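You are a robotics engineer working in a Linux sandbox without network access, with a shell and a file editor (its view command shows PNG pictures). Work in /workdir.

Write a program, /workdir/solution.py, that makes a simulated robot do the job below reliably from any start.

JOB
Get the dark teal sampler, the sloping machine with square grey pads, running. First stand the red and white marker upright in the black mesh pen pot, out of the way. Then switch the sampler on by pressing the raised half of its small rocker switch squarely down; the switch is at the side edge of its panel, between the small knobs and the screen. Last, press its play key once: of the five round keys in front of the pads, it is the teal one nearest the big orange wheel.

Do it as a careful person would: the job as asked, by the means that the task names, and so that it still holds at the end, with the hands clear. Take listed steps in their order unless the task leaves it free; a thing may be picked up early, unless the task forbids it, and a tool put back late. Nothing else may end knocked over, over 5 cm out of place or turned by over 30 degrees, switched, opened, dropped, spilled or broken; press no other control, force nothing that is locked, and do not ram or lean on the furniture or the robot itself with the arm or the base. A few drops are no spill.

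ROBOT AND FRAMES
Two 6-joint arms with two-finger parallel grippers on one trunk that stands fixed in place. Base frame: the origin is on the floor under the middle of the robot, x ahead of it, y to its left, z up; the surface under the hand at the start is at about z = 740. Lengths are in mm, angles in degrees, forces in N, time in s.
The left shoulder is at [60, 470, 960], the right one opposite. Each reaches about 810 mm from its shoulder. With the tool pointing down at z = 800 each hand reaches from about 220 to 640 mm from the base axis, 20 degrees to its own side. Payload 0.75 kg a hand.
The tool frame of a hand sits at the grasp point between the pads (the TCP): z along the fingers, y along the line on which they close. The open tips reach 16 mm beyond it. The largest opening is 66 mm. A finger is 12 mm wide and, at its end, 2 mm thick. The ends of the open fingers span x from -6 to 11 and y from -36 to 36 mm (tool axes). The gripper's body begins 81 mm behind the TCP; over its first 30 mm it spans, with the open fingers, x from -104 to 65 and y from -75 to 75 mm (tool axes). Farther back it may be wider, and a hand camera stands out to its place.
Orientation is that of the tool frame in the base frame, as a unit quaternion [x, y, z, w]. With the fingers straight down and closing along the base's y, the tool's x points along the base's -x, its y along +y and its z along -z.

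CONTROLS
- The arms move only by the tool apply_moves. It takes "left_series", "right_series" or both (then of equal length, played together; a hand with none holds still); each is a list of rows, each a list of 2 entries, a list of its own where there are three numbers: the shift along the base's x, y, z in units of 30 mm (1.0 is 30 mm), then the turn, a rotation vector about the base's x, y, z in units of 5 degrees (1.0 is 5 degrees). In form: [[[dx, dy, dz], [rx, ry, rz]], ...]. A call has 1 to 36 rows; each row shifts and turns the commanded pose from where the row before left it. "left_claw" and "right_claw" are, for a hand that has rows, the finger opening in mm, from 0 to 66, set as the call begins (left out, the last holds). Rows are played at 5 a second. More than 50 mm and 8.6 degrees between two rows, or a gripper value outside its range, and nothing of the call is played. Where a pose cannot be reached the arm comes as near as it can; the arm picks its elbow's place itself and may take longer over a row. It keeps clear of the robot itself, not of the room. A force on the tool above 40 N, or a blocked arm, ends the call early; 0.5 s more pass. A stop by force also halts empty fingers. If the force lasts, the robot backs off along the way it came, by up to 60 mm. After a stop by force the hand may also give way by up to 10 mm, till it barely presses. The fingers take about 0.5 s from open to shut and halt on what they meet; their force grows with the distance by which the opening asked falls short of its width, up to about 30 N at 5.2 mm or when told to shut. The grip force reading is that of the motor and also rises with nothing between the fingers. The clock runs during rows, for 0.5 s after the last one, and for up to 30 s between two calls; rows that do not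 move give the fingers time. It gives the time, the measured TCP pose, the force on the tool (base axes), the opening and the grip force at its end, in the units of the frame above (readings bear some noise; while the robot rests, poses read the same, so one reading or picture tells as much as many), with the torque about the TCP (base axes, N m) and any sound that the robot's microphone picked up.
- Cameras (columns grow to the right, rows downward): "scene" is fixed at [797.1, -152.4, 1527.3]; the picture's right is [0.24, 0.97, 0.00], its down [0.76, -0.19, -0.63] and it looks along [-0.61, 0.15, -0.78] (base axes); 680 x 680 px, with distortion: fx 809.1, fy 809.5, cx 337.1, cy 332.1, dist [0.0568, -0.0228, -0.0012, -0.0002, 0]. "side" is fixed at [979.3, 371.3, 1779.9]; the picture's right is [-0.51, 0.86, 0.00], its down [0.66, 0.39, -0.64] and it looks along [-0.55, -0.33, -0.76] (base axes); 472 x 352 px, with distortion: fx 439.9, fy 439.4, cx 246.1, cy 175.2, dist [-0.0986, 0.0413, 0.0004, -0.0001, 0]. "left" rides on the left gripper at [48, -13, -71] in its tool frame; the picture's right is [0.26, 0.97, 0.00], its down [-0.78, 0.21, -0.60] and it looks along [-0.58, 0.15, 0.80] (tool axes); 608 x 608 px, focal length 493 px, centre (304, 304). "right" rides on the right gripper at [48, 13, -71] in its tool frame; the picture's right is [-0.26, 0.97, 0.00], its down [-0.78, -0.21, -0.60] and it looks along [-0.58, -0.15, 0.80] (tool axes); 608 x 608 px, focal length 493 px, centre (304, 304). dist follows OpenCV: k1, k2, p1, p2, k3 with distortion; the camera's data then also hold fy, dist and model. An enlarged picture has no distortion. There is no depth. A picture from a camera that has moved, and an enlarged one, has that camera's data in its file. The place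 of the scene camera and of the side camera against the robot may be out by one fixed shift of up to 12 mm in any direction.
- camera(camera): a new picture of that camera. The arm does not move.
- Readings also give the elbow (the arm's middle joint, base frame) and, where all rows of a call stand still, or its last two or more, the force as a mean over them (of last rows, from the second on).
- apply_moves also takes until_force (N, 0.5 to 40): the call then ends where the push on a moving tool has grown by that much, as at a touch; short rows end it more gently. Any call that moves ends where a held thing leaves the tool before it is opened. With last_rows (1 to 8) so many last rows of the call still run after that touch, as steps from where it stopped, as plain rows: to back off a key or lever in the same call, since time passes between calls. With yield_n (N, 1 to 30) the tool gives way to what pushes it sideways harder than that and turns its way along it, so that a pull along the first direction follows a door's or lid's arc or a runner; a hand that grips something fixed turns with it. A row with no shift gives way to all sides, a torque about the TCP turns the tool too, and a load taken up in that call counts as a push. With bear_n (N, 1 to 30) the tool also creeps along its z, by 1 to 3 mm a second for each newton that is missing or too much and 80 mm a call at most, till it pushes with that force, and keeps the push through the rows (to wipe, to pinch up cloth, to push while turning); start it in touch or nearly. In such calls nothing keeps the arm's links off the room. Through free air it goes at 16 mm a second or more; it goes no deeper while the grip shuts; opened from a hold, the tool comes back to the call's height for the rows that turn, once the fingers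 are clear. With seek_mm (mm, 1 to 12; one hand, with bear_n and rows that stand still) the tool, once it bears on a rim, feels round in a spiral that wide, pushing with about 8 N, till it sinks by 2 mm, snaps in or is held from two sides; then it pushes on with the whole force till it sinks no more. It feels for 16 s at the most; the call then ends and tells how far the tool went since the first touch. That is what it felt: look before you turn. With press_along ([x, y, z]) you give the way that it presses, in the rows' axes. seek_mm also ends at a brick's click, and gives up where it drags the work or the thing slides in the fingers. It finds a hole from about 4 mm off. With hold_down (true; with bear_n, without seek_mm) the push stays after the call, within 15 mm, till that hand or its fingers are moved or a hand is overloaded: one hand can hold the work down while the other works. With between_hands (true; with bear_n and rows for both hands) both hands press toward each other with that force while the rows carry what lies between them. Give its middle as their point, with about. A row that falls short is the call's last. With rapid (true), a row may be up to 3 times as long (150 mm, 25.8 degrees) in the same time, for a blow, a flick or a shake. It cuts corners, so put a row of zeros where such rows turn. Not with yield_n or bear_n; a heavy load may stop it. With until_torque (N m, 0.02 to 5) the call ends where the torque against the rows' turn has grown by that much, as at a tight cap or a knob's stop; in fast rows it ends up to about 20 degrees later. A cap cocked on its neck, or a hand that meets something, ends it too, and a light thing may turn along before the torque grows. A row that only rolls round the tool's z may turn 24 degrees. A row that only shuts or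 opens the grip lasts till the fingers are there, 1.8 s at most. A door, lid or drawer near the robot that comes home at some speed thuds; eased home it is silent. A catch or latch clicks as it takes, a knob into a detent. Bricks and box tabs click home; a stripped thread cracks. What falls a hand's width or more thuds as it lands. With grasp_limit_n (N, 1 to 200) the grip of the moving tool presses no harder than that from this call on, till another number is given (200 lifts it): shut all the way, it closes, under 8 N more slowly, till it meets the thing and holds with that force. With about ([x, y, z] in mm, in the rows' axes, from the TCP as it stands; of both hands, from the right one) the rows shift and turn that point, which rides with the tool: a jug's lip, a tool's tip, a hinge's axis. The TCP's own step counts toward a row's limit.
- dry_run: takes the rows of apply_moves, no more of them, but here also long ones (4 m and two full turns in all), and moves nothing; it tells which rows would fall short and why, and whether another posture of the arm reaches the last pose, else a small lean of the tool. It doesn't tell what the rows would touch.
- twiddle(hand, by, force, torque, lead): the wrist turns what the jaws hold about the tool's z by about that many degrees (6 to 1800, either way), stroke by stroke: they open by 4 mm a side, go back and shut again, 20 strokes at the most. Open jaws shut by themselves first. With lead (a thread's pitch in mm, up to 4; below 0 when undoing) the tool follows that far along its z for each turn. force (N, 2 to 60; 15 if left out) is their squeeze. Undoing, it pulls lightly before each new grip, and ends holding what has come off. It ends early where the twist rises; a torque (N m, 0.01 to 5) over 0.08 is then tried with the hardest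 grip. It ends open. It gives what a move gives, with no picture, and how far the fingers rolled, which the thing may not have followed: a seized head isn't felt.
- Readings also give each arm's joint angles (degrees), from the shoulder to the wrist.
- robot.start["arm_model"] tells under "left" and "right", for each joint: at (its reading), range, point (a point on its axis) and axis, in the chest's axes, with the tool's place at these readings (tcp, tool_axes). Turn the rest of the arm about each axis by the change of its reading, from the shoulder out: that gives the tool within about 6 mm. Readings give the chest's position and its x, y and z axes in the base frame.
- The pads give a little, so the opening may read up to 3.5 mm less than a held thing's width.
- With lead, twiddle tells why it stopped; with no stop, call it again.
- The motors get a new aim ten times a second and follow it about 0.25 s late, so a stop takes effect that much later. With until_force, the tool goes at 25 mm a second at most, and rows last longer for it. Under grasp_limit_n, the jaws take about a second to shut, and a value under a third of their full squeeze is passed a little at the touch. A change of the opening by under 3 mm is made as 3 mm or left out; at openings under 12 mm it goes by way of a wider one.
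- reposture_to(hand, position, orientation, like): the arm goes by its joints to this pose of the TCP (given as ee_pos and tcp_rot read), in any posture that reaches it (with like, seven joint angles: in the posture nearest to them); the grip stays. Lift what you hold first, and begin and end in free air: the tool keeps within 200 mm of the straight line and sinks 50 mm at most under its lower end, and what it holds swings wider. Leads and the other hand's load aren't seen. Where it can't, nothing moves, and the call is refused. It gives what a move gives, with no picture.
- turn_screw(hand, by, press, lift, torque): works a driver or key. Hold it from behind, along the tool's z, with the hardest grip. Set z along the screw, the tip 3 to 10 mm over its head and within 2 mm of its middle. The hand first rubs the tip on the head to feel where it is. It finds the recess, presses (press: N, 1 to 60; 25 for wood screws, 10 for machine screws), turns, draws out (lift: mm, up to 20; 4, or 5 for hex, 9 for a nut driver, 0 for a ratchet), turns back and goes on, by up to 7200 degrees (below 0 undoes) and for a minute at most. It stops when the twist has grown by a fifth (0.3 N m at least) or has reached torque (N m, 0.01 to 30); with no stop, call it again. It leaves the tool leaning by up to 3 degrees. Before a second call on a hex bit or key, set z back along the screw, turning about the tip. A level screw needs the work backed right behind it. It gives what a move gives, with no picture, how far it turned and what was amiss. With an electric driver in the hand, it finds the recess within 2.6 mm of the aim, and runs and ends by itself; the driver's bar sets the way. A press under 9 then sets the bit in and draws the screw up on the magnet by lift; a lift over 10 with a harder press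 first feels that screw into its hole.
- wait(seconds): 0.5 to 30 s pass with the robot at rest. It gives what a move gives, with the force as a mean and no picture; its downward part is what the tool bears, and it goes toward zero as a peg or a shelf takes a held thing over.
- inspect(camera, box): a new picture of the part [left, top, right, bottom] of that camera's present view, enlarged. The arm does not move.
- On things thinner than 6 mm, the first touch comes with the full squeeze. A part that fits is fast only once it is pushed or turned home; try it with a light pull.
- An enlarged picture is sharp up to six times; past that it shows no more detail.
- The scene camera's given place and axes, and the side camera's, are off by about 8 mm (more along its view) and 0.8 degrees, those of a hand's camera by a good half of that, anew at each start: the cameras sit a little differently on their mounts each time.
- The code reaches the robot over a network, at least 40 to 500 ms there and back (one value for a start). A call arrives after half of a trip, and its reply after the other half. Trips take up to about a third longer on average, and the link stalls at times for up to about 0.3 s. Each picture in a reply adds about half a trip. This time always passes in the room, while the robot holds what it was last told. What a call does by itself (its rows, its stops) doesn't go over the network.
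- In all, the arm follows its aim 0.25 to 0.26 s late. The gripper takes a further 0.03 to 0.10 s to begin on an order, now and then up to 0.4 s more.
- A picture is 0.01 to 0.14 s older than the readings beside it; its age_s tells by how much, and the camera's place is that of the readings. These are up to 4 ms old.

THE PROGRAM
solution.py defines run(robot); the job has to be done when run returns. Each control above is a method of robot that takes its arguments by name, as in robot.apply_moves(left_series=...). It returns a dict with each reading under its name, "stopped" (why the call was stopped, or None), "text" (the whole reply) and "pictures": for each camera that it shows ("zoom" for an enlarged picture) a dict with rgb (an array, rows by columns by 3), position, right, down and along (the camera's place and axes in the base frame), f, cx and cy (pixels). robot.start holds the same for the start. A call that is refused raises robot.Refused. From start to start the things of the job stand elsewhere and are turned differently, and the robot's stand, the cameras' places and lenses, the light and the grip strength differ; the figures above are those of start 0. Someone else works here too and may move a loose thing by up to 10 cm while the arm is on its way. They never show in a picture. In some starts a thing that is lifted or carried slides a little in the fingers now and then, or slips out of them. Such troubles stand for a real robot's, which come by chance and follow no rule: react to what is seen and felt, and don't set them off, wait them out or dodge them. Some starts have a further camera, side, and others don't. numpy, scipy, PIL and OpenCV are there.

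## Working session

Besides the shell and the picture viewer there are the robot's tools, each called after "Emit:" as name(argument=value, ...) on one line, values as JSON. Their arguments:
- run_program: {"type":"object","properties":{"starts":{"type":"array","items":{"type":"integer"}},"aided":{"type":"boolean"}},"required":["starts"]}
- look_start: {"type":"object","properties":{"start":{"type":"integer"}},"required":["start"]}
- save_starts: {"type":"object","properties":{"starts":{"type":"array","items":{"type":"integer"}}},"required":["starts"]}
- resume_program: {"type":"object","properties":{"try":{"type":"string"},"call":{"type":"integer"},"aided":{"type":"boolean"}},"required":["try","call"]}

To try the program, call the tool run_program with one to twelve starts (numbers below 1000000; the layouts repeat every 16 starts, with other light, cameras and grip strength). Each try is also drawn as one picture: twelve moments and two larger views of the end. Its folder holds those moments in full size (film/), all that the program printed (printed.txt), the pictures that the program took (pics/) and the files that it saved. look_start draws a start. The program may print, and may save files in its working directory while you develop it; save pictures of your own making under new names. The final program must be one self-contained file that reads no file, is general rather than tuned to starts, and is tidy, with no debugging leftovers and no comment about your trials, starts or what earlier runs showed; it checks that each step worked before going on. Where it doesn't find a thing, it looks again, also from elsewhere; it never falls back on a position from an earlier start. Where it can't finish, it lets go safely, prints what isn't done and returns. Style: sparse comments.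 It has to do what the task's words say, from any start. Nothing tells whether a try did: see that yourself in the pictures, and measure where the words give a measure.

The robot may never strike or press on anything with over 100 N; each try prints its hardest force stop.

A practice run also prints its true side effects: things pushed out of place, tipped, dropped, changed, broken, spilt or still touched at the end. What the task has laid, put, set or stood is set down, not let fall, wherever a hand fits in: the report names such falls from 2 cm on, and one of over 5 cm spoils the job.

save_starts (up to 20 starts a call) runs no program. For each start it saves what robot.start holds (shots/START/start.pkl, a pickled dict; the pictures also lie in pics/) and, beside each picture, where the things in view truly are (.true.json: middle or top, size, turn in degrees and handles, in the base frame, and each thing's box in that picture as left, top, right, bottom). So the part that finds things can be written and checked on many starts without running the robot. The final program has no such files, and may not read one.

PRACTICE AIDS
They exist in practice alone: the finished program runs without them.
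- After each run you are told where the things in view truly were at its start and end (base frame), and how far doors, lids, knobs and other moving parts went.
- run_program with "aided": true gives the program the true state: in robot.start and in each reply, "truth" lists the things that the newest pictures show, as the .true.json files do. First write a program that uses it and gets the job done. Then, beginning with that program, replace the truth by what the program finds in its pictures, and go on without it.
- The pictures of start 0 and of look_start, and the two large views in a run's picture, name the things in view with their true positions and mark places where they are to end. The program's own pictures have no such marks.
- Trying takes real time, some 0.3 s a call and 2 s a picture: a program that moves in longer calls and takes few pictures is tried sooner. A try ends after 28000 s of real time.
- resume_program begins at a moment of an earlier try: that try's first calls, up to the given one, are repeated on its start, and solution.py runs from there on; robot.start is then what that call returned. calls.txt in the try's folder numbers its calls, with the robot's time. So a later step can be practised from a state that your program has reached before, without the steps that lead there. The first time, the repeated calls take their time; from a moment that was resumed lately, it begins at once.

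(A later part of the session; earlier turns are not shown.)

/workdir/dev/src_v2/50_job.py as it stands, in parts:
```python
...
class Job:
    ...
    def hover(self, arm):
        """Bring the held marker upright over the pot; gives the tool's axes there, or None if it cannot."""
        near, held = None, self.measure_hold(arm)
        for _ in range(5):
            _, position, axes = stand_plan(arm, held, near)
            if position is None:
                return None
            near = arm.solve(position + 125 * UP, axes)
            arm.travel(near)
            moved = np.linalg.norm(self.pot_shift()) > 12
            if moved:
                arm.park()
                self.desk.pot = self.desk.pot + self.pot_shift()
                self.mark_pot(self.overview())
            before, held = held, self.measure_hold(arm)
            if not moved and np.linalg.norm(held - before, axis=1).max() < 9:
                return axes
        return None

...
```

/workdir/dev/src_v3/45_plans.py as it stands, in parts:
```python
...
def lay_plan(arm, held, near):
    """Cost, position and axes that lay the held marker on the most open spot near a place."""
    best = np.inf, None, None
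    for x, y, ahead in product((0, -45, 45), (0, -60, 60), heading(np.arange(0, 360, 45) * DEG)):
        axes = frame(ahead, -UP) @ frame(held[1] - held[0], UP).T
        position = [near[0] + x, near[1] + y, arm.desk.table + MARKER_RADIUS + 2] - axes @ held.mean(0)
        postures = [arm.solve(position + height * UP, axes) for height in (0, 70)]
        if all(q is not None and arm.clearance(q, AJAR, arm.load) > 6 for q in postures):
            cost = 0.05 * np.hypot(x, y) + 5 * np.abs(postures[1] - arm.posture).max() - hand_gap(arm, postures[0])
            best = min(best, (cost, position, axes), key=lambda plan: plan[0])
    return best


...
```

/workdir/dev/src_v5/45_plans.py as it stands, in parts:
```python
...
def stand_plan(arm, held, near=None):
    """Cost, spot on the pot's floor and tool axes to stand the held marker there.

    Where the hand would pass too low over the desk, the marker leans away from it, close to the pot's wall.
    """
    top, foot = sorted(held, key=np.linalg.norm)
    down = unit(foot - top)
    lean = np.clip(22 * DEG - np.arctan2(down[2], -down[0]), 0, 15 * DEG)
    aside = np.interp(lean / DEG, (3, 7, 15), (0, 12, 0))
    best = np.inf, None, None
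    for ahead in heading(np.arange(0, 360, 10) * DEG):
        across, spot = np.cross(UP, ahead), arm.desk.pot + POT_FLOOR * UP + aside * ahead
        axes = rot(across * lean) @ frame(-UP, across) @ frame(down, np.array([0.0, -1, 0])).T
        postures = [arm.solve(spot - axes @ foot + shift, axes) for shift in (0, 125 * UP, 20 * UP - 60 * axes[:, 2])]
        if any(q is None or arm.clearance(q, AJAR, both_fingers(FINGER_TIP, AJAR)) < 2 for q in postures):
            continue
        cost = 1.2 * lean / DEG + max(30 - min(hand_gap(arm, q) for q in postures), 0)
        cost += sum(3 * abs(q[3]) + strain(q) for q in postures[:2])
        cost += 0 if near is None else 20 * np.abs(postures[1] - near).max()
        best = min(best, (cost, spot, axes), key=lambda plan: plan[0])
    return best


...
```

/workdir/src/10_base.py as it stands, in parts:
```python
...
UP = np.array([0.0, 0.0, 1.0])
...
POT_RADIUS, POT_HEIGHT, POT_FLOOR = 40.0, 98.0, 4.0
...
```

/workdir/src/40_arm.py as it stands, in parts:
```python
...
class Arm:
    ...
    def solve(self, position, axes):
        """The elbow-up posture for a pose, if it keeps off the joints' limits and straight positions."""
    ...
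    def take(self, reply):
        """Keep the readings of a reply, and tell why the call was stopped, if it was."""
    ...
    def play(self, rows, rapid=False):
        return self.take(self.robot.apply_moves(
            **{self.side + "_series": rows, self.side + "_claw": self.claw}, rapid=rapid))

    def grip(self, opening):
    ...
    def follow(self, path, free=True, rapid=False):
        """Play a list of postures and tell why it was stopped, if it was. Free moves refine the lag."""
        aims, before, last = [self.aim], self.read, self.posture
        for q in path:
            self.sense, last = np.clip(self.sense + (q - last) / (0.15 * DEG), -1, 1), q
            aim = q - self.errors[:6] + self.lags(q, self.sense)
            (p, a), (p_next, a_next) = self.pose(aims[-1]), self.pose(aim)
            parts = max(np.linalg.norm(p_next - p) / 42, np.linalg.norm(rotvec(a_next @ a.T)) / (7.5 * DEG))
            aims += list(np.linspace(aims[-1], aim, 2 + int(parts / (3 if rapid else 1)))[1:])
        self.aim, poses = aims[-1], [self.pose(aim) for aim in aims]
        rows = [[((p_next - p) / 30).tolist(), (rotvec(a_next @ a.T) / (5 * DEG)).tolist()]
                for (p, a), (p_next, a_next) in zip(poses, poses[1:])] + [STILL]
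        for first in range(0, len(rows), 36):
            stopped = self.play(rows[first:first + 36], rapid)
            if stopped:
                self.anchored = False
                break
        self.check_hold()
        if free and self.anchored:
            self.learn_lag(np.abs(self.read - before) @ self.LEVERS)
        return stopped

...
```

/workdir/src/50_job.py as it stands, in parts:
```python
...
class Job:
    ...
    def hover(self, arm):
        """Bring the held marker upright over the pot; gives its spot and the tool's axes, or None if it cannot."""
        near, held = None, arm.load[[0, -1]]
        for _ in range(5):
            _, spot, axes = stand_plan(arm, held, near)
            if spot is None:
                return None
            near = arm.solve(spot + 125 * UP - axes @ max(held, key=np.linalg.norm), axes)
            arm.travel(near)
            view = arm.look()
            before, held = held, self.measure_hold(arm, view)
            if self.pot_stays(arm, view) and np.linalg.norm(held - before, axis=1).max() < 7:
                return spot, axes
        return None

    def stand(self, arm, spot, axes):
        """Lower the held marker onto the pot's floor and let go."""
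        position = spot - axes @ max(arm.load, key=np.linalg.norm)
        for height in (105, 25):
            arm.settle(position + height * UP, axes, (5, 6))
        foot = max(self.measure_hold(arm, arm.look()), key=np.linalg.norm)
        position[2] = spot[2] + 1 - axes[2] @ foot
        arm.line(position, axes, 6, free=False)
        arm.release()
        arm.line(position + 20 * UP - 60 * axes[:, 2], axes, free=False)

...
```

```bash
cd /workdir; python3 - <<'E'
def sub(path, old, new):
    s=open(path).read(); assert s.count(old)==1,(path,old,s.count(old)); open(path,'w').write(s.replace(old,new))
A='src/40_arm.py'; J='src/50_job.py'; P='src/45_plans.py'
sub(A,'''        return self.take(self.robot.apply_moves(
            **{self.side + "_series": rows, self.side + "_claw": self.claw}, rapid=rapid))
''','''        stopped = self.take(self.robot.apply_moves(
            **{self.side + "_series": rows, self.side + "_claw": self.claw}, rapid=rapid))
        self.anchored = self.anchored and not stopped
        return stopped
''')
sub(A,'''            if stopped:
                self.anchored = False
                break
''','''            if stopped:
                break
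''')
sub(P,'''    """Cost, spot on the pot's floor and tool axes to stand the held marker there.

    Where the hand would pass too low over the desk, the marker leans away from it, close to the pot's wall.
''','''    """Cost, position and axes that stand the held marker on the pot's floor.

    Where the hand would pass too low over the desk, the marker leans away from it, toward the pot's wall.
''')
sub(P,'''(0, 12, 0))''','''(0, 9, -4))''')
sub(P,'''        postures = [arm.solve(spot - axes @ foot + shift, axes) for shift in (0, 125 * UP, 20 * UP - 60 * axes[:, 2])]
''','''        position = spot - axes @ foot
        postures = [arm.solve(position + shift, axes) for shift in (0, 125 * UP, 20 * UP - 60 * axes[:, 2])]
''')
sub(P,'''(cost, spot, axes), key''','''(cost, position, axes), key''')
sub(J,'''        """Bring the held marker upright over the pot; gives its spot and the tool's axes, or None if it cannot."""''',
 '''        """Bring the held marker upright over the pot; gives the tool's pose for standing it, or None if it cannot."""''')
sub(J,'''            _, spot, axes = stand_plan(arm, held, near)
            if spot is None:
                return None
            near = arm.solve(spot + 125 * UP - axes @ max(held, key=np.linalg.norm), axes)
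''','''            _, position, axes = stand_plan(arm, held, near)
            if position is None:
                return None
            near = arm.solve(position + 125 * UP, axes)
''')
sub(J,'''                return spot, axes
''','''                return position, axes
''')
sub(J,'''    def stand(self, arm, spot, axes):
        """Lower the held marker onto the pot's floor and let go."""
        position = spot - axes @ max(arm.load, key=np.linalg.norm)
''','''    def stand(self, arm, position, axes):
        """Lower the held marker onto the pot's floor and let go."""
''')
sub(J,'''        position[2] = spot[2] + 1 - axes[2] @ foot
''','''        position[2] = self.desk.pot[2] + POT_FLOOR + 1 - axes[2] @ foot
''')
E
./build.sh dev/spy.py; awk 'length>120' src/*.py; grep -n "stand_plan" -r src dev/g3.py; cp -r src dev/src_v6
```

```text
1374 solution.py
src/45_plans.py:37:def stand_plan(arm, held, near=None):
src/45_plans.py:72:                standing[hold] = min(stand_plan(arm, held)[0], 250)
src/50_job.py:219:            _, position, axes = stand_plan(arm, held, near)
dev/g3.py:18:    c,spot,axes=stand_plan(arm,held)
```

Emit:
run_program(starts=[224,227,229,230,232,233,235,238,242,249,251,258], aided=true)

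```text
start 224: the program ran to its end; ended at 98 s after 31 calls; force stops 0; side effects: none; picture: runs/045_start224/film.png
truly, at the start (base frame, mm): marker pen middle [245.0, 64.0, 749.0], turned -83.0 degrees; pen pot top [332.0, 196.0, 744.0], turned 130.0 degrees; sampler power switch middle [568.0, 17.0, 822.0], turned to -12.0 degrees (shut -12.0, open 12.0); sampler play key middle [514.0, -196.0, 807.0], slid to -0.0 (shut 0.0, open 2.0); pen pot middle [332.0, 196.0, 789.0], turned 130.0 degrees; drinking glass middle [466.0, 236.0, 799.0], turned -90.0 degrees; sampler record gain knob middle [513.0, -9.0, 823.0], turned to 135.0 degrees (shut 0.0, open 270.0); sampler tempo wheel middle [464.0, -50.0, 814.0], turned to 90.0 degrees (shut 0.0, open 270.0); sampler volume knob middle [529.0, -42.0, 823.0], turned to 135.0 degrees (shut 0.0, open 270.0); sampler bar key middle [466.0, -96.0, 806.0], slid to -0.0 (shut 0.0, open 2.0); sampler step key middle [475.0, -116.0, 806.0], slid to -0.0 (shut 0.0, open 2.0); midi keyboard high a key middle [581.0, 169.0, 794.0], turned to -0.0 degrees (shut 0.0, open 3.0); sampler loop key middle [489.0, -85.0, 808.0], slid to -0.0 (shut 0.0, open 2.0); midi keyboard high b key middle [587.0, 144.0, 794.0], turned to -0.0 degrees (shut 0.0, open 3.0); midi keyboard high g key middle [581.0, 193.0, 794.0], turned to -0.0 degrees (shut 0.0, open 3.0); sampler tune knob middle [574.0, -21.0, 828.0], turned to 135.0 degrees (shut 0.0, open 270.0)
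truly, at the end (base frame, mm): marker pen middle [197.0, -10.0, 749.0], turned -87.0 degrees; sampler power switch middle [568.0, 17.0, 822.0], turned to -12.0 degrees (shut -12.0, open 12.0); sampler play key middle [514.0, -196.0, 807.0], slid to -0.0 (shut 0.0, open 2.0); computer mouse scroll wheel middle [342.0, 370.0, 767.0], turned to -0.0 degrees (shut 0.0, open 360.0); computer mouse middle [315.0, 369.0, 761.0], turned -92.0 degrees; charging pad middle [412.0, 450.0, 745.0], turned -90.0 degrees; computer keyboard close bracket key middle [328.0, 597.0, 751.0], slid to -0.0 (shut 0.0, open 2.0); computer keyboard delete key middle [349.0, 601.0, 753.0], slid to -0.0 (shut 0.0, open 2.0); computer keyboard up key middle [287.0, 589.0, 748.0], slid to -0.0 (shut 0.0, open 2.0); computer keyboard right key middle [266.0, 585.0, 747.0], slid to -0.0 (shut 0.0, open 2.0); computer keyboard enter key middle [306.0, 604.0, 750.0], slid to -0.0 (shut 0.0, open 2.0); computer keyboard open bracket key middle [324.0, 618.0, 751.0], slid to -0.0 (shut 0.0, open 2.0); computer keyboard minus key middle [345.0, 622.0, 753.0], slid to -0.0 (shut 0.0, open 2.0); computer keyboard slash key middle [283.0, 610.0, 748.0], slid to -0.0 (shut 0.0, open 2.0); computer keyboard down key middle [262.0, 606.0, 747.0], slid to -0.0 (shut 0.0, open 2.0); midi keyboard middle d key middle [576.0, 428.0, 794.0], turned to -0.0 degrees (shut 0.0, open 3.0)
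truly, parts that move: sampler power switch turns from -12 (shut) to 12 (open) degrees: -12 at the start, -12 to -12 on the way, -12 at the end; sampler play key slides from 0 (shut) to 2 (open) mm: -0 at the start, -0 to -0 on the way, -0 at the end; sampler record gain knob turns from 0 (shut) to 270 (open) degrees: 135 at the start, 135 to 135 on the way, 135 at the end; sampler tempo wheel turns from 0 (shut) to 270 (open) degrees: 90 at the start, 90 to 90 on the way, 90 at the end; sampler volume knob turns from 0 (shut) to 270 (open) degrees: 135 at the start, 135 to 135 on the way, 135 at the end; sampler bar key slides from 0 (shut) to 2 (open) mm: -0 at the start, -0 to -0 on the way, -0 at the end; sampler step key slides from 0 (shut) to 2 (open) mm: -0 at the start, -0 to -0 on the way, -0 at the end; midi keyboard high a key turns from 0 (shut) to 3 (open) degrees: -0 at the start, -0 to -0 on the way, -0 at the end
lost in follow_marker
Stopped, as neither hand can get at the marker: the marker is not in the pot, the sampler is not switched on, the play key is not pressed
calls 32 pics 12 cpu 8

start 227: the program ran to its end; ended at 250 s after 82 calls; force stops 0; side effects: none; picture: runs/045_start227/film.png
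truly, at the start (base frame, mm): marker pen middle [333.0, 116.0, 749.0], turned -179.0 degrees; pen pot top [272.0, 219.0, 744.0], turned 96.0 degrees; sampler power switch middle [568.0, -33.0, 822.0], turned to -12.0 degrees (shut -12.0, open 12.0); sampler play key middle [514.0, -246.0, 807.0], slid to -0.0 (shut 0.0, open 2.0); pen pot middle [272.0, 219.0, 789.0], turned 96.0 degrees; sampler tempo wheel middle [464.0, -100.0, 814.0], turned to 90.0 degrees (shut 0.0, open 270.0); sampler bar key middle [466.0, -146.0, 806.0], slid to -0.0 (shut 0.0, open 2.0); drinking glass middle [466.0, 186.0, 799.0], turned -90.0 degrees; sampler step key middle [475.0, -166.0, 806.0], slid to -0.0 (shut 0.0, open 2.0); sampler tap key middle [485.0, -185.0, 806.0], slid to -0.0 (shut 0.0, open 2.0); sampler loop key middle [490.0, -135.0, 808.0], slid to -0.0 (shut 0.0, open 2.0); sampler song key middle [499.0, -155.0, 808.0], slid to -0.0 (shut 0.0, open 2.0); sampler undo key middle [494.0, -205.0, 806.0], slid to -0.0 (shut 0.0, open 2.0); sampler trim key middle [508.0, -175.0, 808.0], slid to -0.0 (shut 0.0, open 2.0); sampler load key middle [517.0, -194.0, 808.0], slid to -0.0 (shut 0.0, open 2.0); sampler record gain knob middle [513.0, -58.0, 823.0], turned to 135.0 degrees (shut 0.0, open 270.0)
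truly, at the end (base frame, mm): marker pen middle [272.0, 221.0, 811.0], turned 29.0 degrees; pen pot top [272.0, 219.0, 744.0], turned 96.0 degrees; sampler power switch middle [568.0, -33.0, 823.0], turned to 12.0 degrees (shut -12.0, open 12.0); sampler play key middle [514.0, -246.0, 807.0], slid to -0.0 (shut 0.0, open 2.0); computer mouse scroll wheel middle [342.0, 321.0, 767.0], turned to -0.0 degrees (shut 0.0, open 360.0); computer keyboard close bracket key middle [328.0, 547.0, 751.0], slid to -0.0 (shut 0.0, open 2.0); computer keyboard delete key middle [349.0, 551.0, 753.0], slid to -0.0 (shut 0.0, open 2.0); computer keyboard up key middle [287.0, 539.0, 748.0], slid to -0.0 (shut 0.0, open 2.0); charging pad middle [412.0, 400.0, 745.0], turned -90.0 degrees; computer mouse middle [315.0, 319.0, 761.0], turned -92.0 degrees; computer keyboard enter key middle [306.0, 554.0, 750.0], slid to -0.0 (shut 0.0, open 2.0); computer keyboard right key middle [266.0, 535.0, 747.0], slid to -0.0 (shut 0.0, open 2.0); computer keyboard open bracket key middle [324.0, 568.0, 751.0], slid to -0.0 (shut 0.0, open 2.0); computer keyboard minus key middle [345.0, 572.0, 753.0], slid to -0.0 (shut 0.0, open 2.0); computer keyboard slash key middle [283.0, 560.0, 748.0], slid to -0.0 (shut 0.0, open 2.0); computer keyboard down key middle [262.0, 556.0, 747.0], slid to -0.0 (shut 0.0, open 2.0)
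truly, parts that move: sampler power switch turns from -12 (shut) to 12 (open) degrees: -12 at the start, -12 to 12 on the way, 12 at the end; sampler play key slides from 0 (shut) to 2 (open) mm: -0 at the start, -0 to 2 on the way, -0 at the end; sampler tempo wheel turns from 0 (shut) to 270 (open) degrees: 90 at the start, 90 to 90 on the way, 90 at the end; sampler bar key slides from 0 (shut) to 2 (open) mm: -0 at the start, -0 to -0 on the way, -0 at the end; sampler step key slides from 0 (shut) to 2 (open) mm: -0 at the start, -0 to -0 on the way, -0 at the end; sampler tap key slides from 0 (shut) to 2 (open) mm: -0 at the start, -0 to -0 on the way, -0 at the end; sampler loop key slides from 0 (shut) to 2 (open) mm: -0 at the start, -0 to -0 on the way, -0 at the end; sampler song key slides from 0 (shut) to 2 (open) mm: -0 at the start, -0 to -0 on the way, -0 at the end
lost in follow_marker
press r 7 clicks 1
press r 5 clicks 1
The play key clicked once.
Done: the marker stands in the pot, the sampler is on and its play key was pressed.
calls 83 pics 25 cpu 22

start 229: the program ran to its end; ended at 218 s after 75 calls; force stops 0; side effects: none; picture: runs/045_start229/film.png
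truly, at the start (base frame, mm): marker pen middle [281.0, 127.0, 749.0], turned -51.0 degrees; pen pot top [401.0, 235.0, 744.0], turned 38.0 degrees; sampler power switch middle [618.0, 17.0, 822.0], turned to -12.0 degrees (shut -12.0, open 12.0); sampler play key middle [564.0, -196.0, 807.0], slid to -0.0 (shut 0.0, open 2.0); sampler tempo wheel middle [514.0, -50.0, 814.0], turned to 90.0 degrees (shut 0.0, open 270.0); sampler bar key middle [516.0, -96.0, 806.0], slid to -0.0 (shut 0.0, open 2.0); sampler step key middle [525.0, -116.0, 806.0], slid to -0.0 (shut 0.0, open 2.0); sampler loop key middle [540.0, -85.0, 808.0], slid to -0.0 (shut 0.0, open 2.0); sampler tap key middle [535.0, -135.0, 806.0], slid to -0.0 (shut 0.0, open 2.0); sampler song key middle [549.0, -105.0, 808.0], slid to -0.0 (shut 0.0, open 2.0); sampler undo key middle [544.0, -155.0, 806.0], slid to -0.0 (shut 0.0, open 2.0); sampler trim key middle [558.0, -125.0, 808.0], slid to -0.0 (shut 0.0, open 2.0); sampler record gain knob middle [563.0, -8.0, 823.0], turned to 135.0 degrees (shut 0.0, open 270.0); sampler volume knob middle [579.0, -42.0, 823.0], turned to 135.0 degrees (shut 0.0, open 270.0); sampler load key middle [567.0, -144.0, 808.0], slid to -0.0 (shut 0.0, open 2.0); sampler attack slider middle [588.0, -77.0, 820.0], slid to 8.0 (shut 0.0, open 50.0)
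truly, at the end (base frame, mm): marker pen middle [403.0, 237.0, 811.0], turned 42.0 degrees; sampler power switch middle [618.0, 17.0, 823.0], turned to 12.0 degrees (shut -12.0, open 12.0); sampler play key middle [564.0, -196.0, 807.0], slid to -0.0 (shut 0.0, open 2.0); computer mouse scroll wheel middle [392.0, 371.0, 767.0], turned to -0.0 degrees (shut 0.0, open 360.0); computer mouse middle [365.0, 369.0, 761.0], turned -92.0 degrees; computer keyboard right key middle [316.0, 585.0, 747.0], slid to -0.0 (shut 0.0, open 2.0); charging pad middle [462.0, 450.0, 745.0], turned -90.0 degrees; computer keyboard enter key middle [356.0, 604.0, 750.0], slid to -0.0 (shut 0.0, open 2.0); pen pot middle [401.0, 235.0, 789.0], turned 38.0 degrees; pad controller pad eleven middle [518.0, -604.0, 762.0], slid to -0.0 (shut 0.0, open 2.0); drinking glass middle [516.0, 236.0, 799.0], turned -90.0 degrees; midi keyboard middle d key middle [626.0, 428.0, 794.0], turned to -0.0 degrees (shut 0.0, open 3.0); sampler save key middle [614.0, -305.0, 807.0], slid to -0.0 (shut 0.0, open 2.0); sampler erase key middle [631.0, -341.0, 807.0], slid to -0.0 (shut 0.0, open 2.0); midi keyboard tenor b key middle [637.0, 473.0, 794.0], turned to -0.0 degrees (shut 0.0, open 3.0); midi keyboard middle c key middle [638.0, 453.0, 794.0], turned to -0.0 degrees (shut 0.0, open 3.0)
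truly, parts that move: sampler power switch turns from -12 (shut) to 12 (open) degrees: -12 at the start, -12 to 12 on the way, 12 at the end; sampler play key slides from 0 (shut) to 2 (open) mm: -0 at the start, -0 to 2 on the way, -0 at the end; sampler tempo wheel turns from 0 (shut) to 270 (open) degrees: 90 at the start, 90 to 90 on the way, 90 at the end; sampler bar key slides from 0 (shut) to 2 (open) mm: -0 at the start, -0 to -0 on the way, -0 at the end; sampler step key slides from 0 (shut) to 2 (open) mm: -0 at the start, -0 to -0 on the way, -0 at the end; sampler loop key slides from 0 (shut) to 2 (open) mm: -0 at the start, -0 to -0 on the way, -0 at the end; sampler tap key slides from 0 (shut) to 2 (open) mm: -0 at the start, -0 to -0 on the way, -0 at the end; sampler song key slides from 0 (shut) to 2 (open) mm: -0 at the start, -0 to -0 on the way, -0 at the end
press l 7 clicks 1
press r 5 clicks 1
The play key clicked once.
Done: the marker stands in the pot, the sampler is on and its play key was pressed.
calls 76 pics 22 cpu 17

start 230: the program ran to its end; ended at 246 s after 81 calls; force stops 0; side effects: none; picture: runs/045_start230/film.png
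truly, at the start (base frame, mm): marker pen middle [303.0, 91.0, 749.0], turned 87.0 degrees; pen pot top [238.0, 241.0, 744.0], turned -136.0 degrees; sampler power switch middle [568.0, 17.0, 822.0], turned to -12.0 degrees (shut -12.0, open 12.0); sampler play key middle [514.0, -196.0, 807.0], slid to -0.0 (shut 0.0, open 2.0); sampler bar key middle [466.0, -96.0, 806.0], slid to -0.0 (shut 0.0, open 2.0); sampler step key middle [475.0, -116.0, 806.0], slid to -0.0 (shut 0.0, open 2.0); sampler tempo wheel middle [464.0, -50.0, 814.0], turned to 90.0 degrees (shut 0.0, open 270.0); sampler tap key middle [485.0, -135.0, 806.0], slid to -0.0 (shut 0.0, open 2.0); sampler undo key middle [494.0, -155.0, 806.0], slid to -0.0 (shut 0.0, open 2.0); sampler loop key middle [490.0, -85.0, 808.0], slid to -0.0 (shut 0.0, open 2.0); sampler song key middle [499.0, -105.0, 808.0], slid to -0.0 (shut 0.0, open 2.0); sampler trim key middle [508.0, -125.0, 808.0], slid to -0.0 (shut 0.0, open 2.0); sampler load key middle [517.0, -144.0, 808.0], slid to -0.0 (shut 0.0, open 2.0); sampler attack slider middle [538.0, -77.0, 820.0], slid to 8.0 (shut 0.0, open 50.0); sampler decay slider middle [545.0, -102.0, 819.0], slid to 4.0 (shut 0.0, open 50.0); sampler volume knob middle [529.0, -42.0, 823.0], turned to 135.0 degrees (shut 0.0, open 270.0)
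truly, at the end (base frame, mm): marker pen middle [239.0, 239.0, 811.0], turned -145.0 degrees; pen pot top [238.0, 241.0, 744.0], turned -136.0 degrees; sampler power switch middle [568.0, 17.0, 823.0], turned to 12.0 degrees (shut -12.0, open 12.0); sampler play key middle [514.0, -196.0, 807.0], slid to -0.0 (shut 0.0, open 2.0); computer mouse scroll wheel middle [342.0, 371.0, 767.0], turned to -0.0 degrees (shut 0.0, open 360.0); computer mouse middle [315.0, 369.0, 761.0], turned -92.0 degrees; charging pad middle [412.0, 450.0, 745.0], turned -90.0 degrees; computer keyboard close bracket key middle [328.0, 597.0, 751.0], slid to -0.0 (shut 0.0, open 2.0); computer keyboard delete key middle [349.0, 601.0, 753.0], slid to -0.0 (shut 0.0, open 2.0); computer keyboard up key middle [287.0, 589.0, 748.0], slid to -0.0 (shut 0.0, open 2.0); computer keyboard enter key middle [306.0, 604.0, 750.0], slid to -0.0 (shut 0.0, open 2.0); computer keyboard open bracket key middle [324.0, 618.0, 751.0], slid to -0.0 (shut 0.0, open 2.0); computer keyboard minus key middle [345.0, 622.0, 753.0], slid to -0.0 (shut 0.0, open 2.0); midi keyboard middle d key middle [576.0, 428.0, 794.0], turned to -0.0 degrees (shut 0.0, open 3.0); pad controller pad eleven middle [468.0, -604.0, 762.0], slid to -0.0 (shut 0.0, open 2.0); computer keyboard slash key middle [283.0, 610.0, 748.0], slid to -0.0 (shut 0.0, open 2.0)
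truly, parts that move: sampler power switch turns from -12 (shut) to 12 (open) degrees: -12 at the start, -12 to 12 on the way, 12 at the end; sampler play key slides from 0 (shut) to 2 (open) mm: -0 at the start, -0 to 2 on the way, -0 at the end; sampler bar key slides from 0 (shut) to 2 (open) mm: -0 at the start, -0 to -0 on the way, -0 at the end; sampler step key slides from 0 (shut) to 2 (open) mm: -0 at the start, -0 to -0 on the way, -0 at the end; sampler tempo wheel turns from 0 (shut) to 270 (open) degrees: 90 at the start, 90 to 90 on the way, 90 at the end; sampler tap key slides from 0 (shut) to 2 (open) mm: -0 at the start, -0 to -0 on the way, -0 at the end; sampler undo key slides from 0 (shut) to 2 (open) mm: -0 at the start, -0 to -0 on the way, -0 at the end; sampler loop key slides from 0 (shut) to 2 (open) mm: -0 at the start, -0 to -0 on the way, -0 at the end
press l 7 clicks 1
press r 5 clicks 1
The play key clicked once.
Done: the marker stands in the pot, the sampler is on and its play key was pressed.
calls 82 pics 24 cpu 17

start 232: the program ran to its end; ended at 213 s after 78 calls; force stops 0; side effects: none; picture: runs/045_start232/film.png
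truly, at the start (base frame, mm): marker pen middle [231.0, 61.0, 749.0], turned 93.0 degrees; pen pot top [278.0, 234.0, 744.0], turned 121.0 degrees; sampler power switch middle [568.0, 17.0, 822.0], turned to -12.0 degrees (shut -12.0, open 12.0); sampler play key middle [514.0, -196.0, 807.0], slid to -0.0 (shut 0.0, open 2.0); pen pot middle [278.0, 234.0, 789.0], turned 121.0 degrees; drinking glass middle [466.0, 236.0, 799.0], turned -90.0 degrees; sampler record gain knob middle [513.0, -9.0, 823.0], turned to 135.0 degrees (shut 0.0, open 270.0); sampler tempo wheel middle [464.0, -50.0, 814.0], turned to 90.0 degrees (shut 0.0, open 270.0); sampler bar key middle [466.0, -96.0, 806.0], slid to -0.0 (shut 0.0, open 2.0); sampler step key middle [475.0, -116.0, 806.0], slid to -0.0 (shut 0.0, open 2.0); sampler loop key middle [489.0, -85.0, 808.0], slid to -0.0 (shut 0.0, open 2.0); sampler tap key middle [485.0, -136.0, 806.0], slid to -0.0 (shut 0.0, open 2.0); sampler volume knob middle [529.0, -42.0, 823.0], turned to 135.0 degrees (shut 0.0, open 270.0); sampler song key middle [499.0, -105.0, 808.0], slid to -0.0 (shut 0.0, open 2.0); sampler undo key middle [494.0, -155.0, 806.0], slid to -0.0 (shut 0.0, open 2.0); midi keyboard high a key middle [581.0, 169.0, 794.0], turned to -0.0 degrees (shut 0.0, open 3.0)
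truly, at the end (base frame, mm): marker pen middle [281.0, 254.0, 811.0], turned -100.0 degrees; pen pot top [278.0, 234.0, 744.0], turned 121.0 degrees; sampler power switch middle [569.0, 17.0, 823.0], turned to 12.0 degrees (shut -12.0, open 12.0); sampler play key middle [514.0, -196.0, 807.0], slid to -0.0 (shut 0.0, open 2.0); computer mouse scroll wheel middle [342.0, 370.0, 767.0], turned to -0.0 degrees (shut 0.0, open 360.0); computer mouse middle [315.0, 369.0, 761.0], turned -92.0 degrees; charging pad middle [412.0, 450.0, 745.0], turned -90.0 degrees; pen pot middle [278.0, 234.0, 789.0], turned 121.0 degrees; computer keyboard enter key middle [306.0, 604.0, 750.0], slid to -0.0 (shut 0.0, open 2.0); drinking glass middle [466.0, 236.0, 799.0], turned -90.0 degrees; pad controller pad eleven middle [468.0, -604.0, 762.0], slid to -0.0 (shut 0.0, open 2.0); midi keyboard middle d key middle [576.0, 428.0, 794.0], turned to -0.0 degrees (shut 0.0, open 3.0); sampler erase key middle [581.0, -341.0, 807.0], slid to -0.0 (shut 0.0, open 2.0); midi keyboard middle c key middle [588.0, 453.0, 794.0], turned to -0.0 degrees (shut 0.0, open 3.0); midi keyboard tenor a key middle [581.0, 498.0, 794.0], turned to -0.0 degrees (shut 0.0, open 3.0); sampler save key middle [564.0, -305.0, 807.0], slid to -0.0 (shut 0.0, open 2.0)
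truly, parts that move: sampler power switch turns from -12 (shut) to 12 (open) degrees: -12 at the start, -12 to 12 on the way, 12 at the end; sampler play key slides from 0 (shut) to 2 (open) mm: -0 at the start, -0 to 2 on the way, -0 at the end; sampler record gain knob turns from 0 (shut) to 270 (open) degrees: 135 at the start, 135 to 135 on the way, 135 at the end; sampler tempo wheel turns from 0 (shut) to 270 (open) degrees: 90 at the start, 90 to 90 on the way, 90 at the end; sampler bar key slides from 0 (shut) to 2 (open) mm: -0 at the start, -0 to -0 on the way, -0 at the end; sampler step key slides from 0 (shut) to 2 (open) mm: -0 at the start, -0 to -0 on the way, -0 at the end; sampler loop key slides from 0 (shut) to 2 (open) mm: -0 at the start, -0 to -0 on the way, -0 at the end; sampler tap key slides from 0 (shut) to 2 (open) mm: -0 at the start, -0 to -0 on the way, -0 at the end
press l 7 clicks 1
press r 5 clicks 1
The play key clicked once.
Done: the marker stands in the pot, the sampler is on and its play key was pressed.
calls 79 pics 22 cpu 16

start 233: the program ran to its end; ended at 203 s after 77 calls; force stops 0; side effects: none; picture: runs/045_start233/film.png
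truly, at the start (base frame, mm): marker pen middle [253.0, 185.0, 749.0], turned -110.0 degrees; pen pot top [368.0, 230.0, 744.0], turned -116.0 degrees; sampler power switch middle [618.0, 67.0, 822.0], turned to -12.0 degrees (shut -12.0, open 12.0); sampler play key middle [564.0, -146.0, 807.0], slid to -0.0 (shut 0.0, open 2.0); sampler bar key middle [516.0, -46.0, 806.0], slid to -0.0 (shut 0.0, open 2.0); sampler step key middle [525.0, -66.0, 806.0], slid to -0.0 (shut 0.0, open 2.0); sampler tempo wheel middle [514.0, 0.0, 814.0], turned to 90.0 degrees (shut 0.0, open 270.0); sampler tap key middle [535.0, -85.0, 806.0], slid to -0.0 (shut 0.0, open 2.0); sampler undo key middle [544.0, -105.0, 806.0], slid to -0.0 (shut 0.0, open 2.0); sampler loop key middle [540.0, -35.0, 808.0], slid to -0.0 (shut 0.0, open 2.0); sampler song key middle [549.0, -55.0, 808.0], slid to -0.0 (shut 0.0, open 2.0); sampler trim key middle [558.0, -75.0, 808.0], slid to -0.0 (shut 0.0, open 2.0); sampler load key middle [567.0, -94.0, 808.0], slid to -0.0 (shut 0.0, open 2.0); pen pot middle [368.0, 230.0, 789.0], turned -116.0 degrees; sampler attack slider middle [588.0, -27.0, 820.0], slid to 8.0 (shut 0.0, open 50.0); sampler volume knob middle [579.0, 8.0, 823.0], turned to 135.0 degrees (shut 0.0, open 270.0)
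truly, at the end (base frame, mm): marker pen middle [368.0, 235.0, 811.0], turned 135.0 degrees; pen pot top [368.0, 230.0, 744.0], turned -116.0 degrees; sampler power switch middle [618.0, 67.0, 823.0], turned to 12.0 degrees (shut -12.0, open 12.0); sampler play key middle [564.0, -146.0, 807.0], slid to -0.0 (shut 0.0, open 2.0); computer mouse scroll wheel middle [392.0, 421.0, 767.0], turned to -0.0 degrees (shut 0.0, open 360.0); computer mouse middle [365.0, 419.0, 761.0], turned -92.0 degrees; charging pad middle [462.0, 500.0, 745.0], turned -90.0 degrees; pen pot middle [368.0, 230.0, 789.0], turned -116.0 degrees; computer keyboard right key middle [316.0, 635.0, 747.0], slid to -0.0 (shut 0.0, open 2.0); computer keyboard up key middle [337.0, 639.0, 748.0], slid to -0.0 (shut 0.0, open 2.0); drinking glass middle [516.0, 286.0, 799.0], turned -90.0 degrees; computer keyboard close bracket key middle [378.0, 647.0, 751.0], slid to -0.0 (shut 0.0, open 2.0); pad controller pad eleven middle [518.0, -554.0, 762.0], slid to -0.0 (shut 0.0, open 2.0); computer keyboard enter key middle [356.0, 654.0, 750.0], slid to -0.0 (shut 0.0, open 2.0); computer keyboard delete key middle [399.0, 651.0, 753.0], slid to -0.0 (shut 0.0, open 2.0); computer keyboard down key middle [312.0, 656.0, 747.0], slid to -0.0 (shut 0.0, open 2.0)
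truly, parts that move: sampler power switch turns from -12 (shut) to 12 (open) degrees: -12 at the start, -12 to 12 on the way, 12 at the end; sampler play key slides from 0 (shut) to 2 (open) mm: -0 at the start, -0 to 2 on the way, -0 at the end; sampler bar key slides from 0 (shut) to 2 (open) mm: -0 at the start, -0 to -0 on the way, -0 at the end; sampler step key slides from 0 (shut) to 2 (open) mm: -0 at the start, -0 to -0 on the way, -0 at the end; sampler tempo wheel turns from 0 (shut) to 270 (open) degrees: 90 at the start, 90 to 90 on the way, 90 at the end; sampler tap key slides from 0 (shut) to 2 (open) mm: -0 at the start, -0 to -0 on the way, -0 at the end; sampler undo key slides from 0 (shut) to 2 (open) mm: -0 at the start, -0 to -0 on the way, -0 at the end; sampler loop key slides from 0 (shut) to 2 (open) mm: -0 at the start, -0 to -0 on the way, -0 at the end
press l 7 clicks 1
press r 5 clicks 1
The play key clicked once.
Done: the marker stands in the pot, the sampler is on and its play key was pressed.
calls 78 pics 23 cpu 15

start 235: the program ran to its end; ended at 219 s after 77 calls; force stops 0; side effects: none; picture: runs/045_start235/film.png
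truly, at the start (base frame, mm): marker pen middle [325.0, 118.0, 749.0], turned -151.0 degrees; pen pot top [398.0, 262.0, 744.0], turned -150.0 degrees; sampler power switch middle [618.0, 17.0, 822.0], turned to -12.0 degrees (shut -12.0, open 12.0); sampler play key middle [564.0, -196.0, 807.0], slid to -0.0 (shut 0.0, open 2.0); pen pot middle [398.0, 262.0, 789.0], turned -150.0 degrees; sampler tempo wheel middle [514.0, -50.0, 814.0], turned to 90.0 degrees (shut 0.0, open 270.0); sampler bar key middle [516.0, -96.0, 806.0], slid to -0.0 (shut 0.0, open 2.0); sampler step key middle [525.0, -116.0, 806.0], slid to -0.0 (shut 0.0, open 2.0); drinking glass middle [516.0, 236.0, 799.0], turned -90.0 degrees; sampler tap key middle [535.0, -135.0, 806.0], slid to -0.0 (shut 0.0, open 2.0); sampler loop key middle [540.0, -85.0, 808.0], slid to -0.0 (shut 0.0, open 2.0); sampler song key middle [549.0, -105.0, 808.0], slid to -0.0 (shut 0.0, open 2.0); sampler undo key middle [544.0, -155.0, 806.0], slid to -0.0 (shut 0.0, open 2.0); sampler trim key middle [558.0, -125.0, 808.0], slid to -0.0 (shut 0.0, open 2.0); sampler record gain knob middle [563.0, -8.0, 823.0], turned to 135.0 degrees (shut 0.0, open 270.0); computer mouse scroll wheel middle [392.0, 371.0, 767.0], turned to -0.0 degrees (shut 0.0, open 360.0)
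truly, at the end (base frame, mm): marker pen middle [405.0, 278.0, 811.0], turned 71.0 degrees; sampler power switch middle [618.0, 17.0, 823.0], turned to 12.0 degrees (shut -12.0, open 12.0); sampler play key middle [564.0, -196.0, 807.0], slid to -0.0 (shut 0.0, open 2.0); computer mouse scroll wheel middle [392.0, 371.0, 767.0], turned to -0.0 degrees (shut 0.0, open 360.0); computer mouse middle [365.0, 369.0, 761.0], turned -92.0 degrees; computer keyboard right key middle [316.0, 585.0, 747.0], slid to -0.0 (shut 0.0, open 2.0); charging pad middle [462.0, 450.0, 745.0], turned -90.0 degrees; pen pot middle [398.0, 261.0, 789.0], turned -150.0 degrees; pad controller pad eleven middle [518.0, -604.0, 762.0], slid to -0.0 (shut 0.0, open 2.0); drinking glass middle [516.0, 236.0, 799.0], turned -90.0 degrees; sampler save key middle [614.0, -305.0, 807.0], slid to -0.0 (shut 0.0, open 2.0); sampler erase key middle [631.0, -341.0, 807.0], slid to -0.0 (shut 0.0, open 2.0); sampler record key middle [598.0, -268.0, 807.0], slid to -0.0 (shut 0.0, open 2.0); midi keyboard middle e key middle [638.0, 403.0, 794.0], turned to -0.0 degrees (shut 0.0, open 3.0); pad controller pad twelve middle [568.0, -604.0, 762.0], slid to -0.0 (shut 0.0, open 2.0); midi keyboard middle f key middle [637.0, 382.0, 794.0], turned to -0.0 degrees (shut 0.0, open 3.0)
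truly, parts that move: sampler power switch turns from -12 (shut) to 12 (open) degrees: -12 at the start, -12 to 12 on the way, 12 at the end; sampler play key slides from 0 (shut) to 2 (open) mm: -0 at the start, -0 to 2 on the way, -0 at the end; sampler tempo wheel turns from 0 (shut) to 270 (open) degrees: 90 at the start, 90 to 90 on the way, 90 at the end; sampler bar key slides from 0 (shut) to 2 (open) mm: -0 at the start, -0 to -0 on the way, -0 at the end; sampler step key slides from 0 (shut) to 2 (open) mm: -0 at the start, -0 to -0 on the way, -0 at the end; sampler tap key slides from 0 (shut) to 2 (open) mm: -0 at the start, -0 to -0 on the way, -0 at the end; sampler loop key slides from 0 (shut) to 2 (open) mm: -0 at the start, -0 to -0 on the way, -0 at the end; sampler song key slides from 0 (shut) to 2 (open) mm: -0 at the start, -0 to -0 on the way, -0 at the end
press l 7 clicks 1
press r 5 clicks 1
The play key clicked once.
Done: the marker stands in the pot, the sampler is on and its play key was pressed.
calls 78 pics 22 cpu 17

start 238: the program ran to its end; ended at 284 s after 118 calls; force stops 0; side effects: none; picture: runs/045_start238/film.png
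truly, at the start (base frame, mm): marker pen middle [277.0, 17.0, 749.0], turned 55.0 degrees; pen pot top [310.0, 177.0, 744.0], turned 7.0 degrees; sampler power switch middle [568.0, -33.0, 822.0], turned to -12.0 degrees (shut -12.0, open 12.0); sampler play key middle [514.0, -246.0, 807.0], slid to -0.0 (shut 0.0, open 2.0); sampler tempo wheel middle [464.0, -100.0, 814.0], turned to 90.0 degrees (shut 0.0, open 270.0); pen pot middle [310.0, 177.0, 789.0], turned 7.0 degrees; sampler bar key middle [466.0, -146.0, 806.0], slid to -0.0 (shut 0.0, open 2.0); sampler step key middle [475.0, -166.0, 806.0], slid to -0.0 (shut 0.0, open 2.0); sampler loop key middle [490.0, -135.0, 808.0], slid to -0.0 (shut 0.0, open 2.0); drinking glass middle [466.0, 186.0, 799.0], turned -90.0 degrees; sampler tap key middle [485.0, -185.0, 806.0], slid to -0.0 (shut 0.0, open 2.0); sampler song key middle [499.0, -155.0, 808.0], slid to -0.0 (shut 0.0, open 2.0); sampler record gain knob middle [513.0, -58.0, 823.0], turned to 135.0 degrees (shut 0.0, open 270.0); sampler volume knob middle [529.0, -92.0, 823.0], turned to 135.0 degrees (shut 0.0, open 270.0); sampler trim key middle [508.0, -175.0, 808.0], slid to -0.0 (shut 0.0, open 2.0); sampler undo key middle [494.0, -205.0, 806.0], slid to -0.0 (shut 0.0, open 2.0)
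truly, at the end (base frame, mm): marker pen middle [319.0, 196.0, 812.0], turned 66.0 degrees; pen pot top [310.0, 177.0, 744.0], turned 7.0 degrees; sampler power switch middle [568.0, -33.0, 823.0], turned to 12.0 degrees (shut -12.0, open 12.0); sampler play key middle [514.0, -246.0, 807.0], slid to -0.0 (shut 0.0, open 2.0); computer mouse scroll wheel middle [342.0, 321.0, 767.0], turned to -0.0 degrees (shut 0.0, open 360.0); computer mouse middle [315.0, 319.0, 761.0], turned -92.0 degrees; charging pad middle [412.0, 400.0, 745.0], turned -90.0 degrees; sampler save key middle [564.0, -355.0, 807.0], slid to -0.0 (shut 0.0, open 2.0); sampler record key middle [548.0, -318.0, 807.0], slid to -0.0 (shut 0.0, open 2.0); sampler erase key middle [581.0, -391.0, 807.0], slid to -0.0 (shut 0.0, open 2.0); sampler stop key middle [531.0, -282.0, 807.0], slid to -0.0 (shut 0.0, open 2.0); pen pot middle [310.0, 177.0, 789.0], turned 7.0 degrees; pad controller pad eleven middle [468.0, -654.0, 762.0], slid to -0.0 (shut 0.0, open 2.0); midi keyboard middle g key middle [581.0, 307.0, 794.0], turned to -0.0 degrees (shut 0.0, open 3.0); sampler undo key middle [494.0, -205.0, 806.0], slid to -0.0 (shut 0.0, open 2.0); drinking glass middle [466.0, 186.0, 799.0], turned -90.0 degrees
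truly, parts that move: sampler power switch turns from -12 (shut) to 12 (open) degrees: -12 at the start, -12 to 12 on the way, 12 at the end; sampler play key slides from 0 (shut) to 2 (open) mm: -0 at the start, -0 to 2 on the way, -0 at the end; sampler tempo wheel turns from 0 (shut) to 270 (open) degrees: 90 at the start, 90 to 90 on the way, 90 at the end; sampler bar key slides from 0 (shut) to 2 (open) mm: -0 at the start, -0 to -0 on the way, -0 at the end; sampler step key slides from 0 (shut) to 2 (open) mm: -0 at the start, -0 to -0 on the way, -0 at the end; sampler loop key slides from 0 (shut) to 2 (open) mm: -0 at the start, -0 to -0 on the way, -0 at the end; sampler tap key slides from 0 (shut) to 2 (open) mm: -0 at the start, -0 to -0 on the way, -0 at the end; sampler song key slides from 0 (shut) to 2 (open) mm: -0 at the start, -0 to -0 on the way, -0 at the end
lost in check_hold
lost in check_hold
press r 7 clicks 1
press r 5 clicks 1
The play key clicked once.
Done: the marker stands in the pot, the sampler is on and its play key was pressed.
calls 119 pics 36 cpu 27

start 242: the program ran to its end; ended at 220 s after 75 calls; force stops 0; side effects: none; picture: runs/045_start242/film.png
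truly, at the start (base frame, mm): marker pen middle [304.0, 139.0, 749.0], turned -158.0 degrees; pen pot top [305.0, 251.0, 744.0], turned 153.0 degrees; sampler power switch middle [568.0, 17.0, 822.0], turned to -12.0 degrees (shut -12.0, open 12.0); sampler play key middle [514.0, -196.0, 807.0], slid to -0.0 (shut 0.0, open 2.0); pen pot middle [305.0, 251.0, 789.0], turned 153.0 degrees; drinking glass middle [466.0, 236.0, 799.0], turned -90.0 degrees; computer mouse scroll wheel middle [342.0, 370.0, 767.0], turned to -0.0 degrees (shut 0.0, open 360.0); computer mouse middle [315.0, 369.0, 761.0], turned -92.0 degrees; midi keyboard high d key middle [576.0, 263.0, 794.0], turned to -0.0 degrees (shut 0.0, open 3.0); midi keyboard high g key middle [581.0, 193.0, 794.0], turned to -0.0 degrees (shut 0.0, open 3.0); midi keyboard high e key middle [588.0, 238.0, 794.0], turned to -0.0 degrees (shut 0.0, open 3.0); midi keyboard high f key middle [587.0, 218.0, 794.0], turned to -0.0 degrees (shut 0.0, open 3.0); sampler tempo wheel middle [464.0, -50.0, 814.0], turned to 90.0 degrees (shut 0.0, open 270.0); midi keyboard high a key middle [581.0, 169.0, 794.0], turned to -0.0 degrees (shut 0.0, open 3.0); sampler bar key middle [466.0, -96.0, 806.0], slid to -0.0 (shut 0.0, open 2.0); midi keyboard high c key middle [588.0, 288.0, 794.0], turned to -0.0 degrees (shut 0.0, open 3.0)
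truly, at the end (base frame, mm): marker pen middle [303.0, 268.0, 809.0], turned -80.0 degrees; pen pot top [305.0, 251.0, 744.0], turned 153.0 degrees; sampler power switch middle [569.0, 17.0, 823.0], turned to 12.0 degrees (shut -12.0, open 12.0); sampler play key middle [514.0, -196.0, 807.0], slid to -0.0 (shut 0.0, open 2.0); computer mouse scroll wheel middle [342.0, 370.0, 767.0], turned to -0.0 degrees (shut 0.0, open 360.0); computer mouse middle [315.0, 369.0, 761.0], turned -92.0 degrees; charging pad middle [412.0, 450.0, 745.0], turned -90.0 degrees; computer keyboard close bracket key middle [328.0, 597.0, 751.0], slid to -0.0 (shut 0.0, open 2.0); computer keyboard delete key middle [349.0, 601.0, 753.0], slid to -0.0 (shut 0.0, open 2.0); computer keyboard up key middle [287.0, 589.0, 748.0], slid to -0.0 (shut 0.0, open 2.0); pen pot middle [305.0, 251.0, 789.0], turned 153.0 degrees; computer keyboard enter key middle [306.0, 604.0, 750.0], slid to -0.0 (shut 0.0, open 2.0); computer keyboard right key middle [266.0, 585.0, 747.0], slid to -0.0 (shut 0.0, open 2.0); computer keyboard open bracket key middle [324.0, 618.0, 751.0], slid to -0.0 (shut 0.0, open 2.0); computer keyboard minus key middle [345.0, 622.0, 753.0], slid to -0.0 (shut 0.0, open 2.0); computer keyboard slash key middle [283.0, 610.0, 748.0], slid to -0.0 (shut 0.0, open 2.0)
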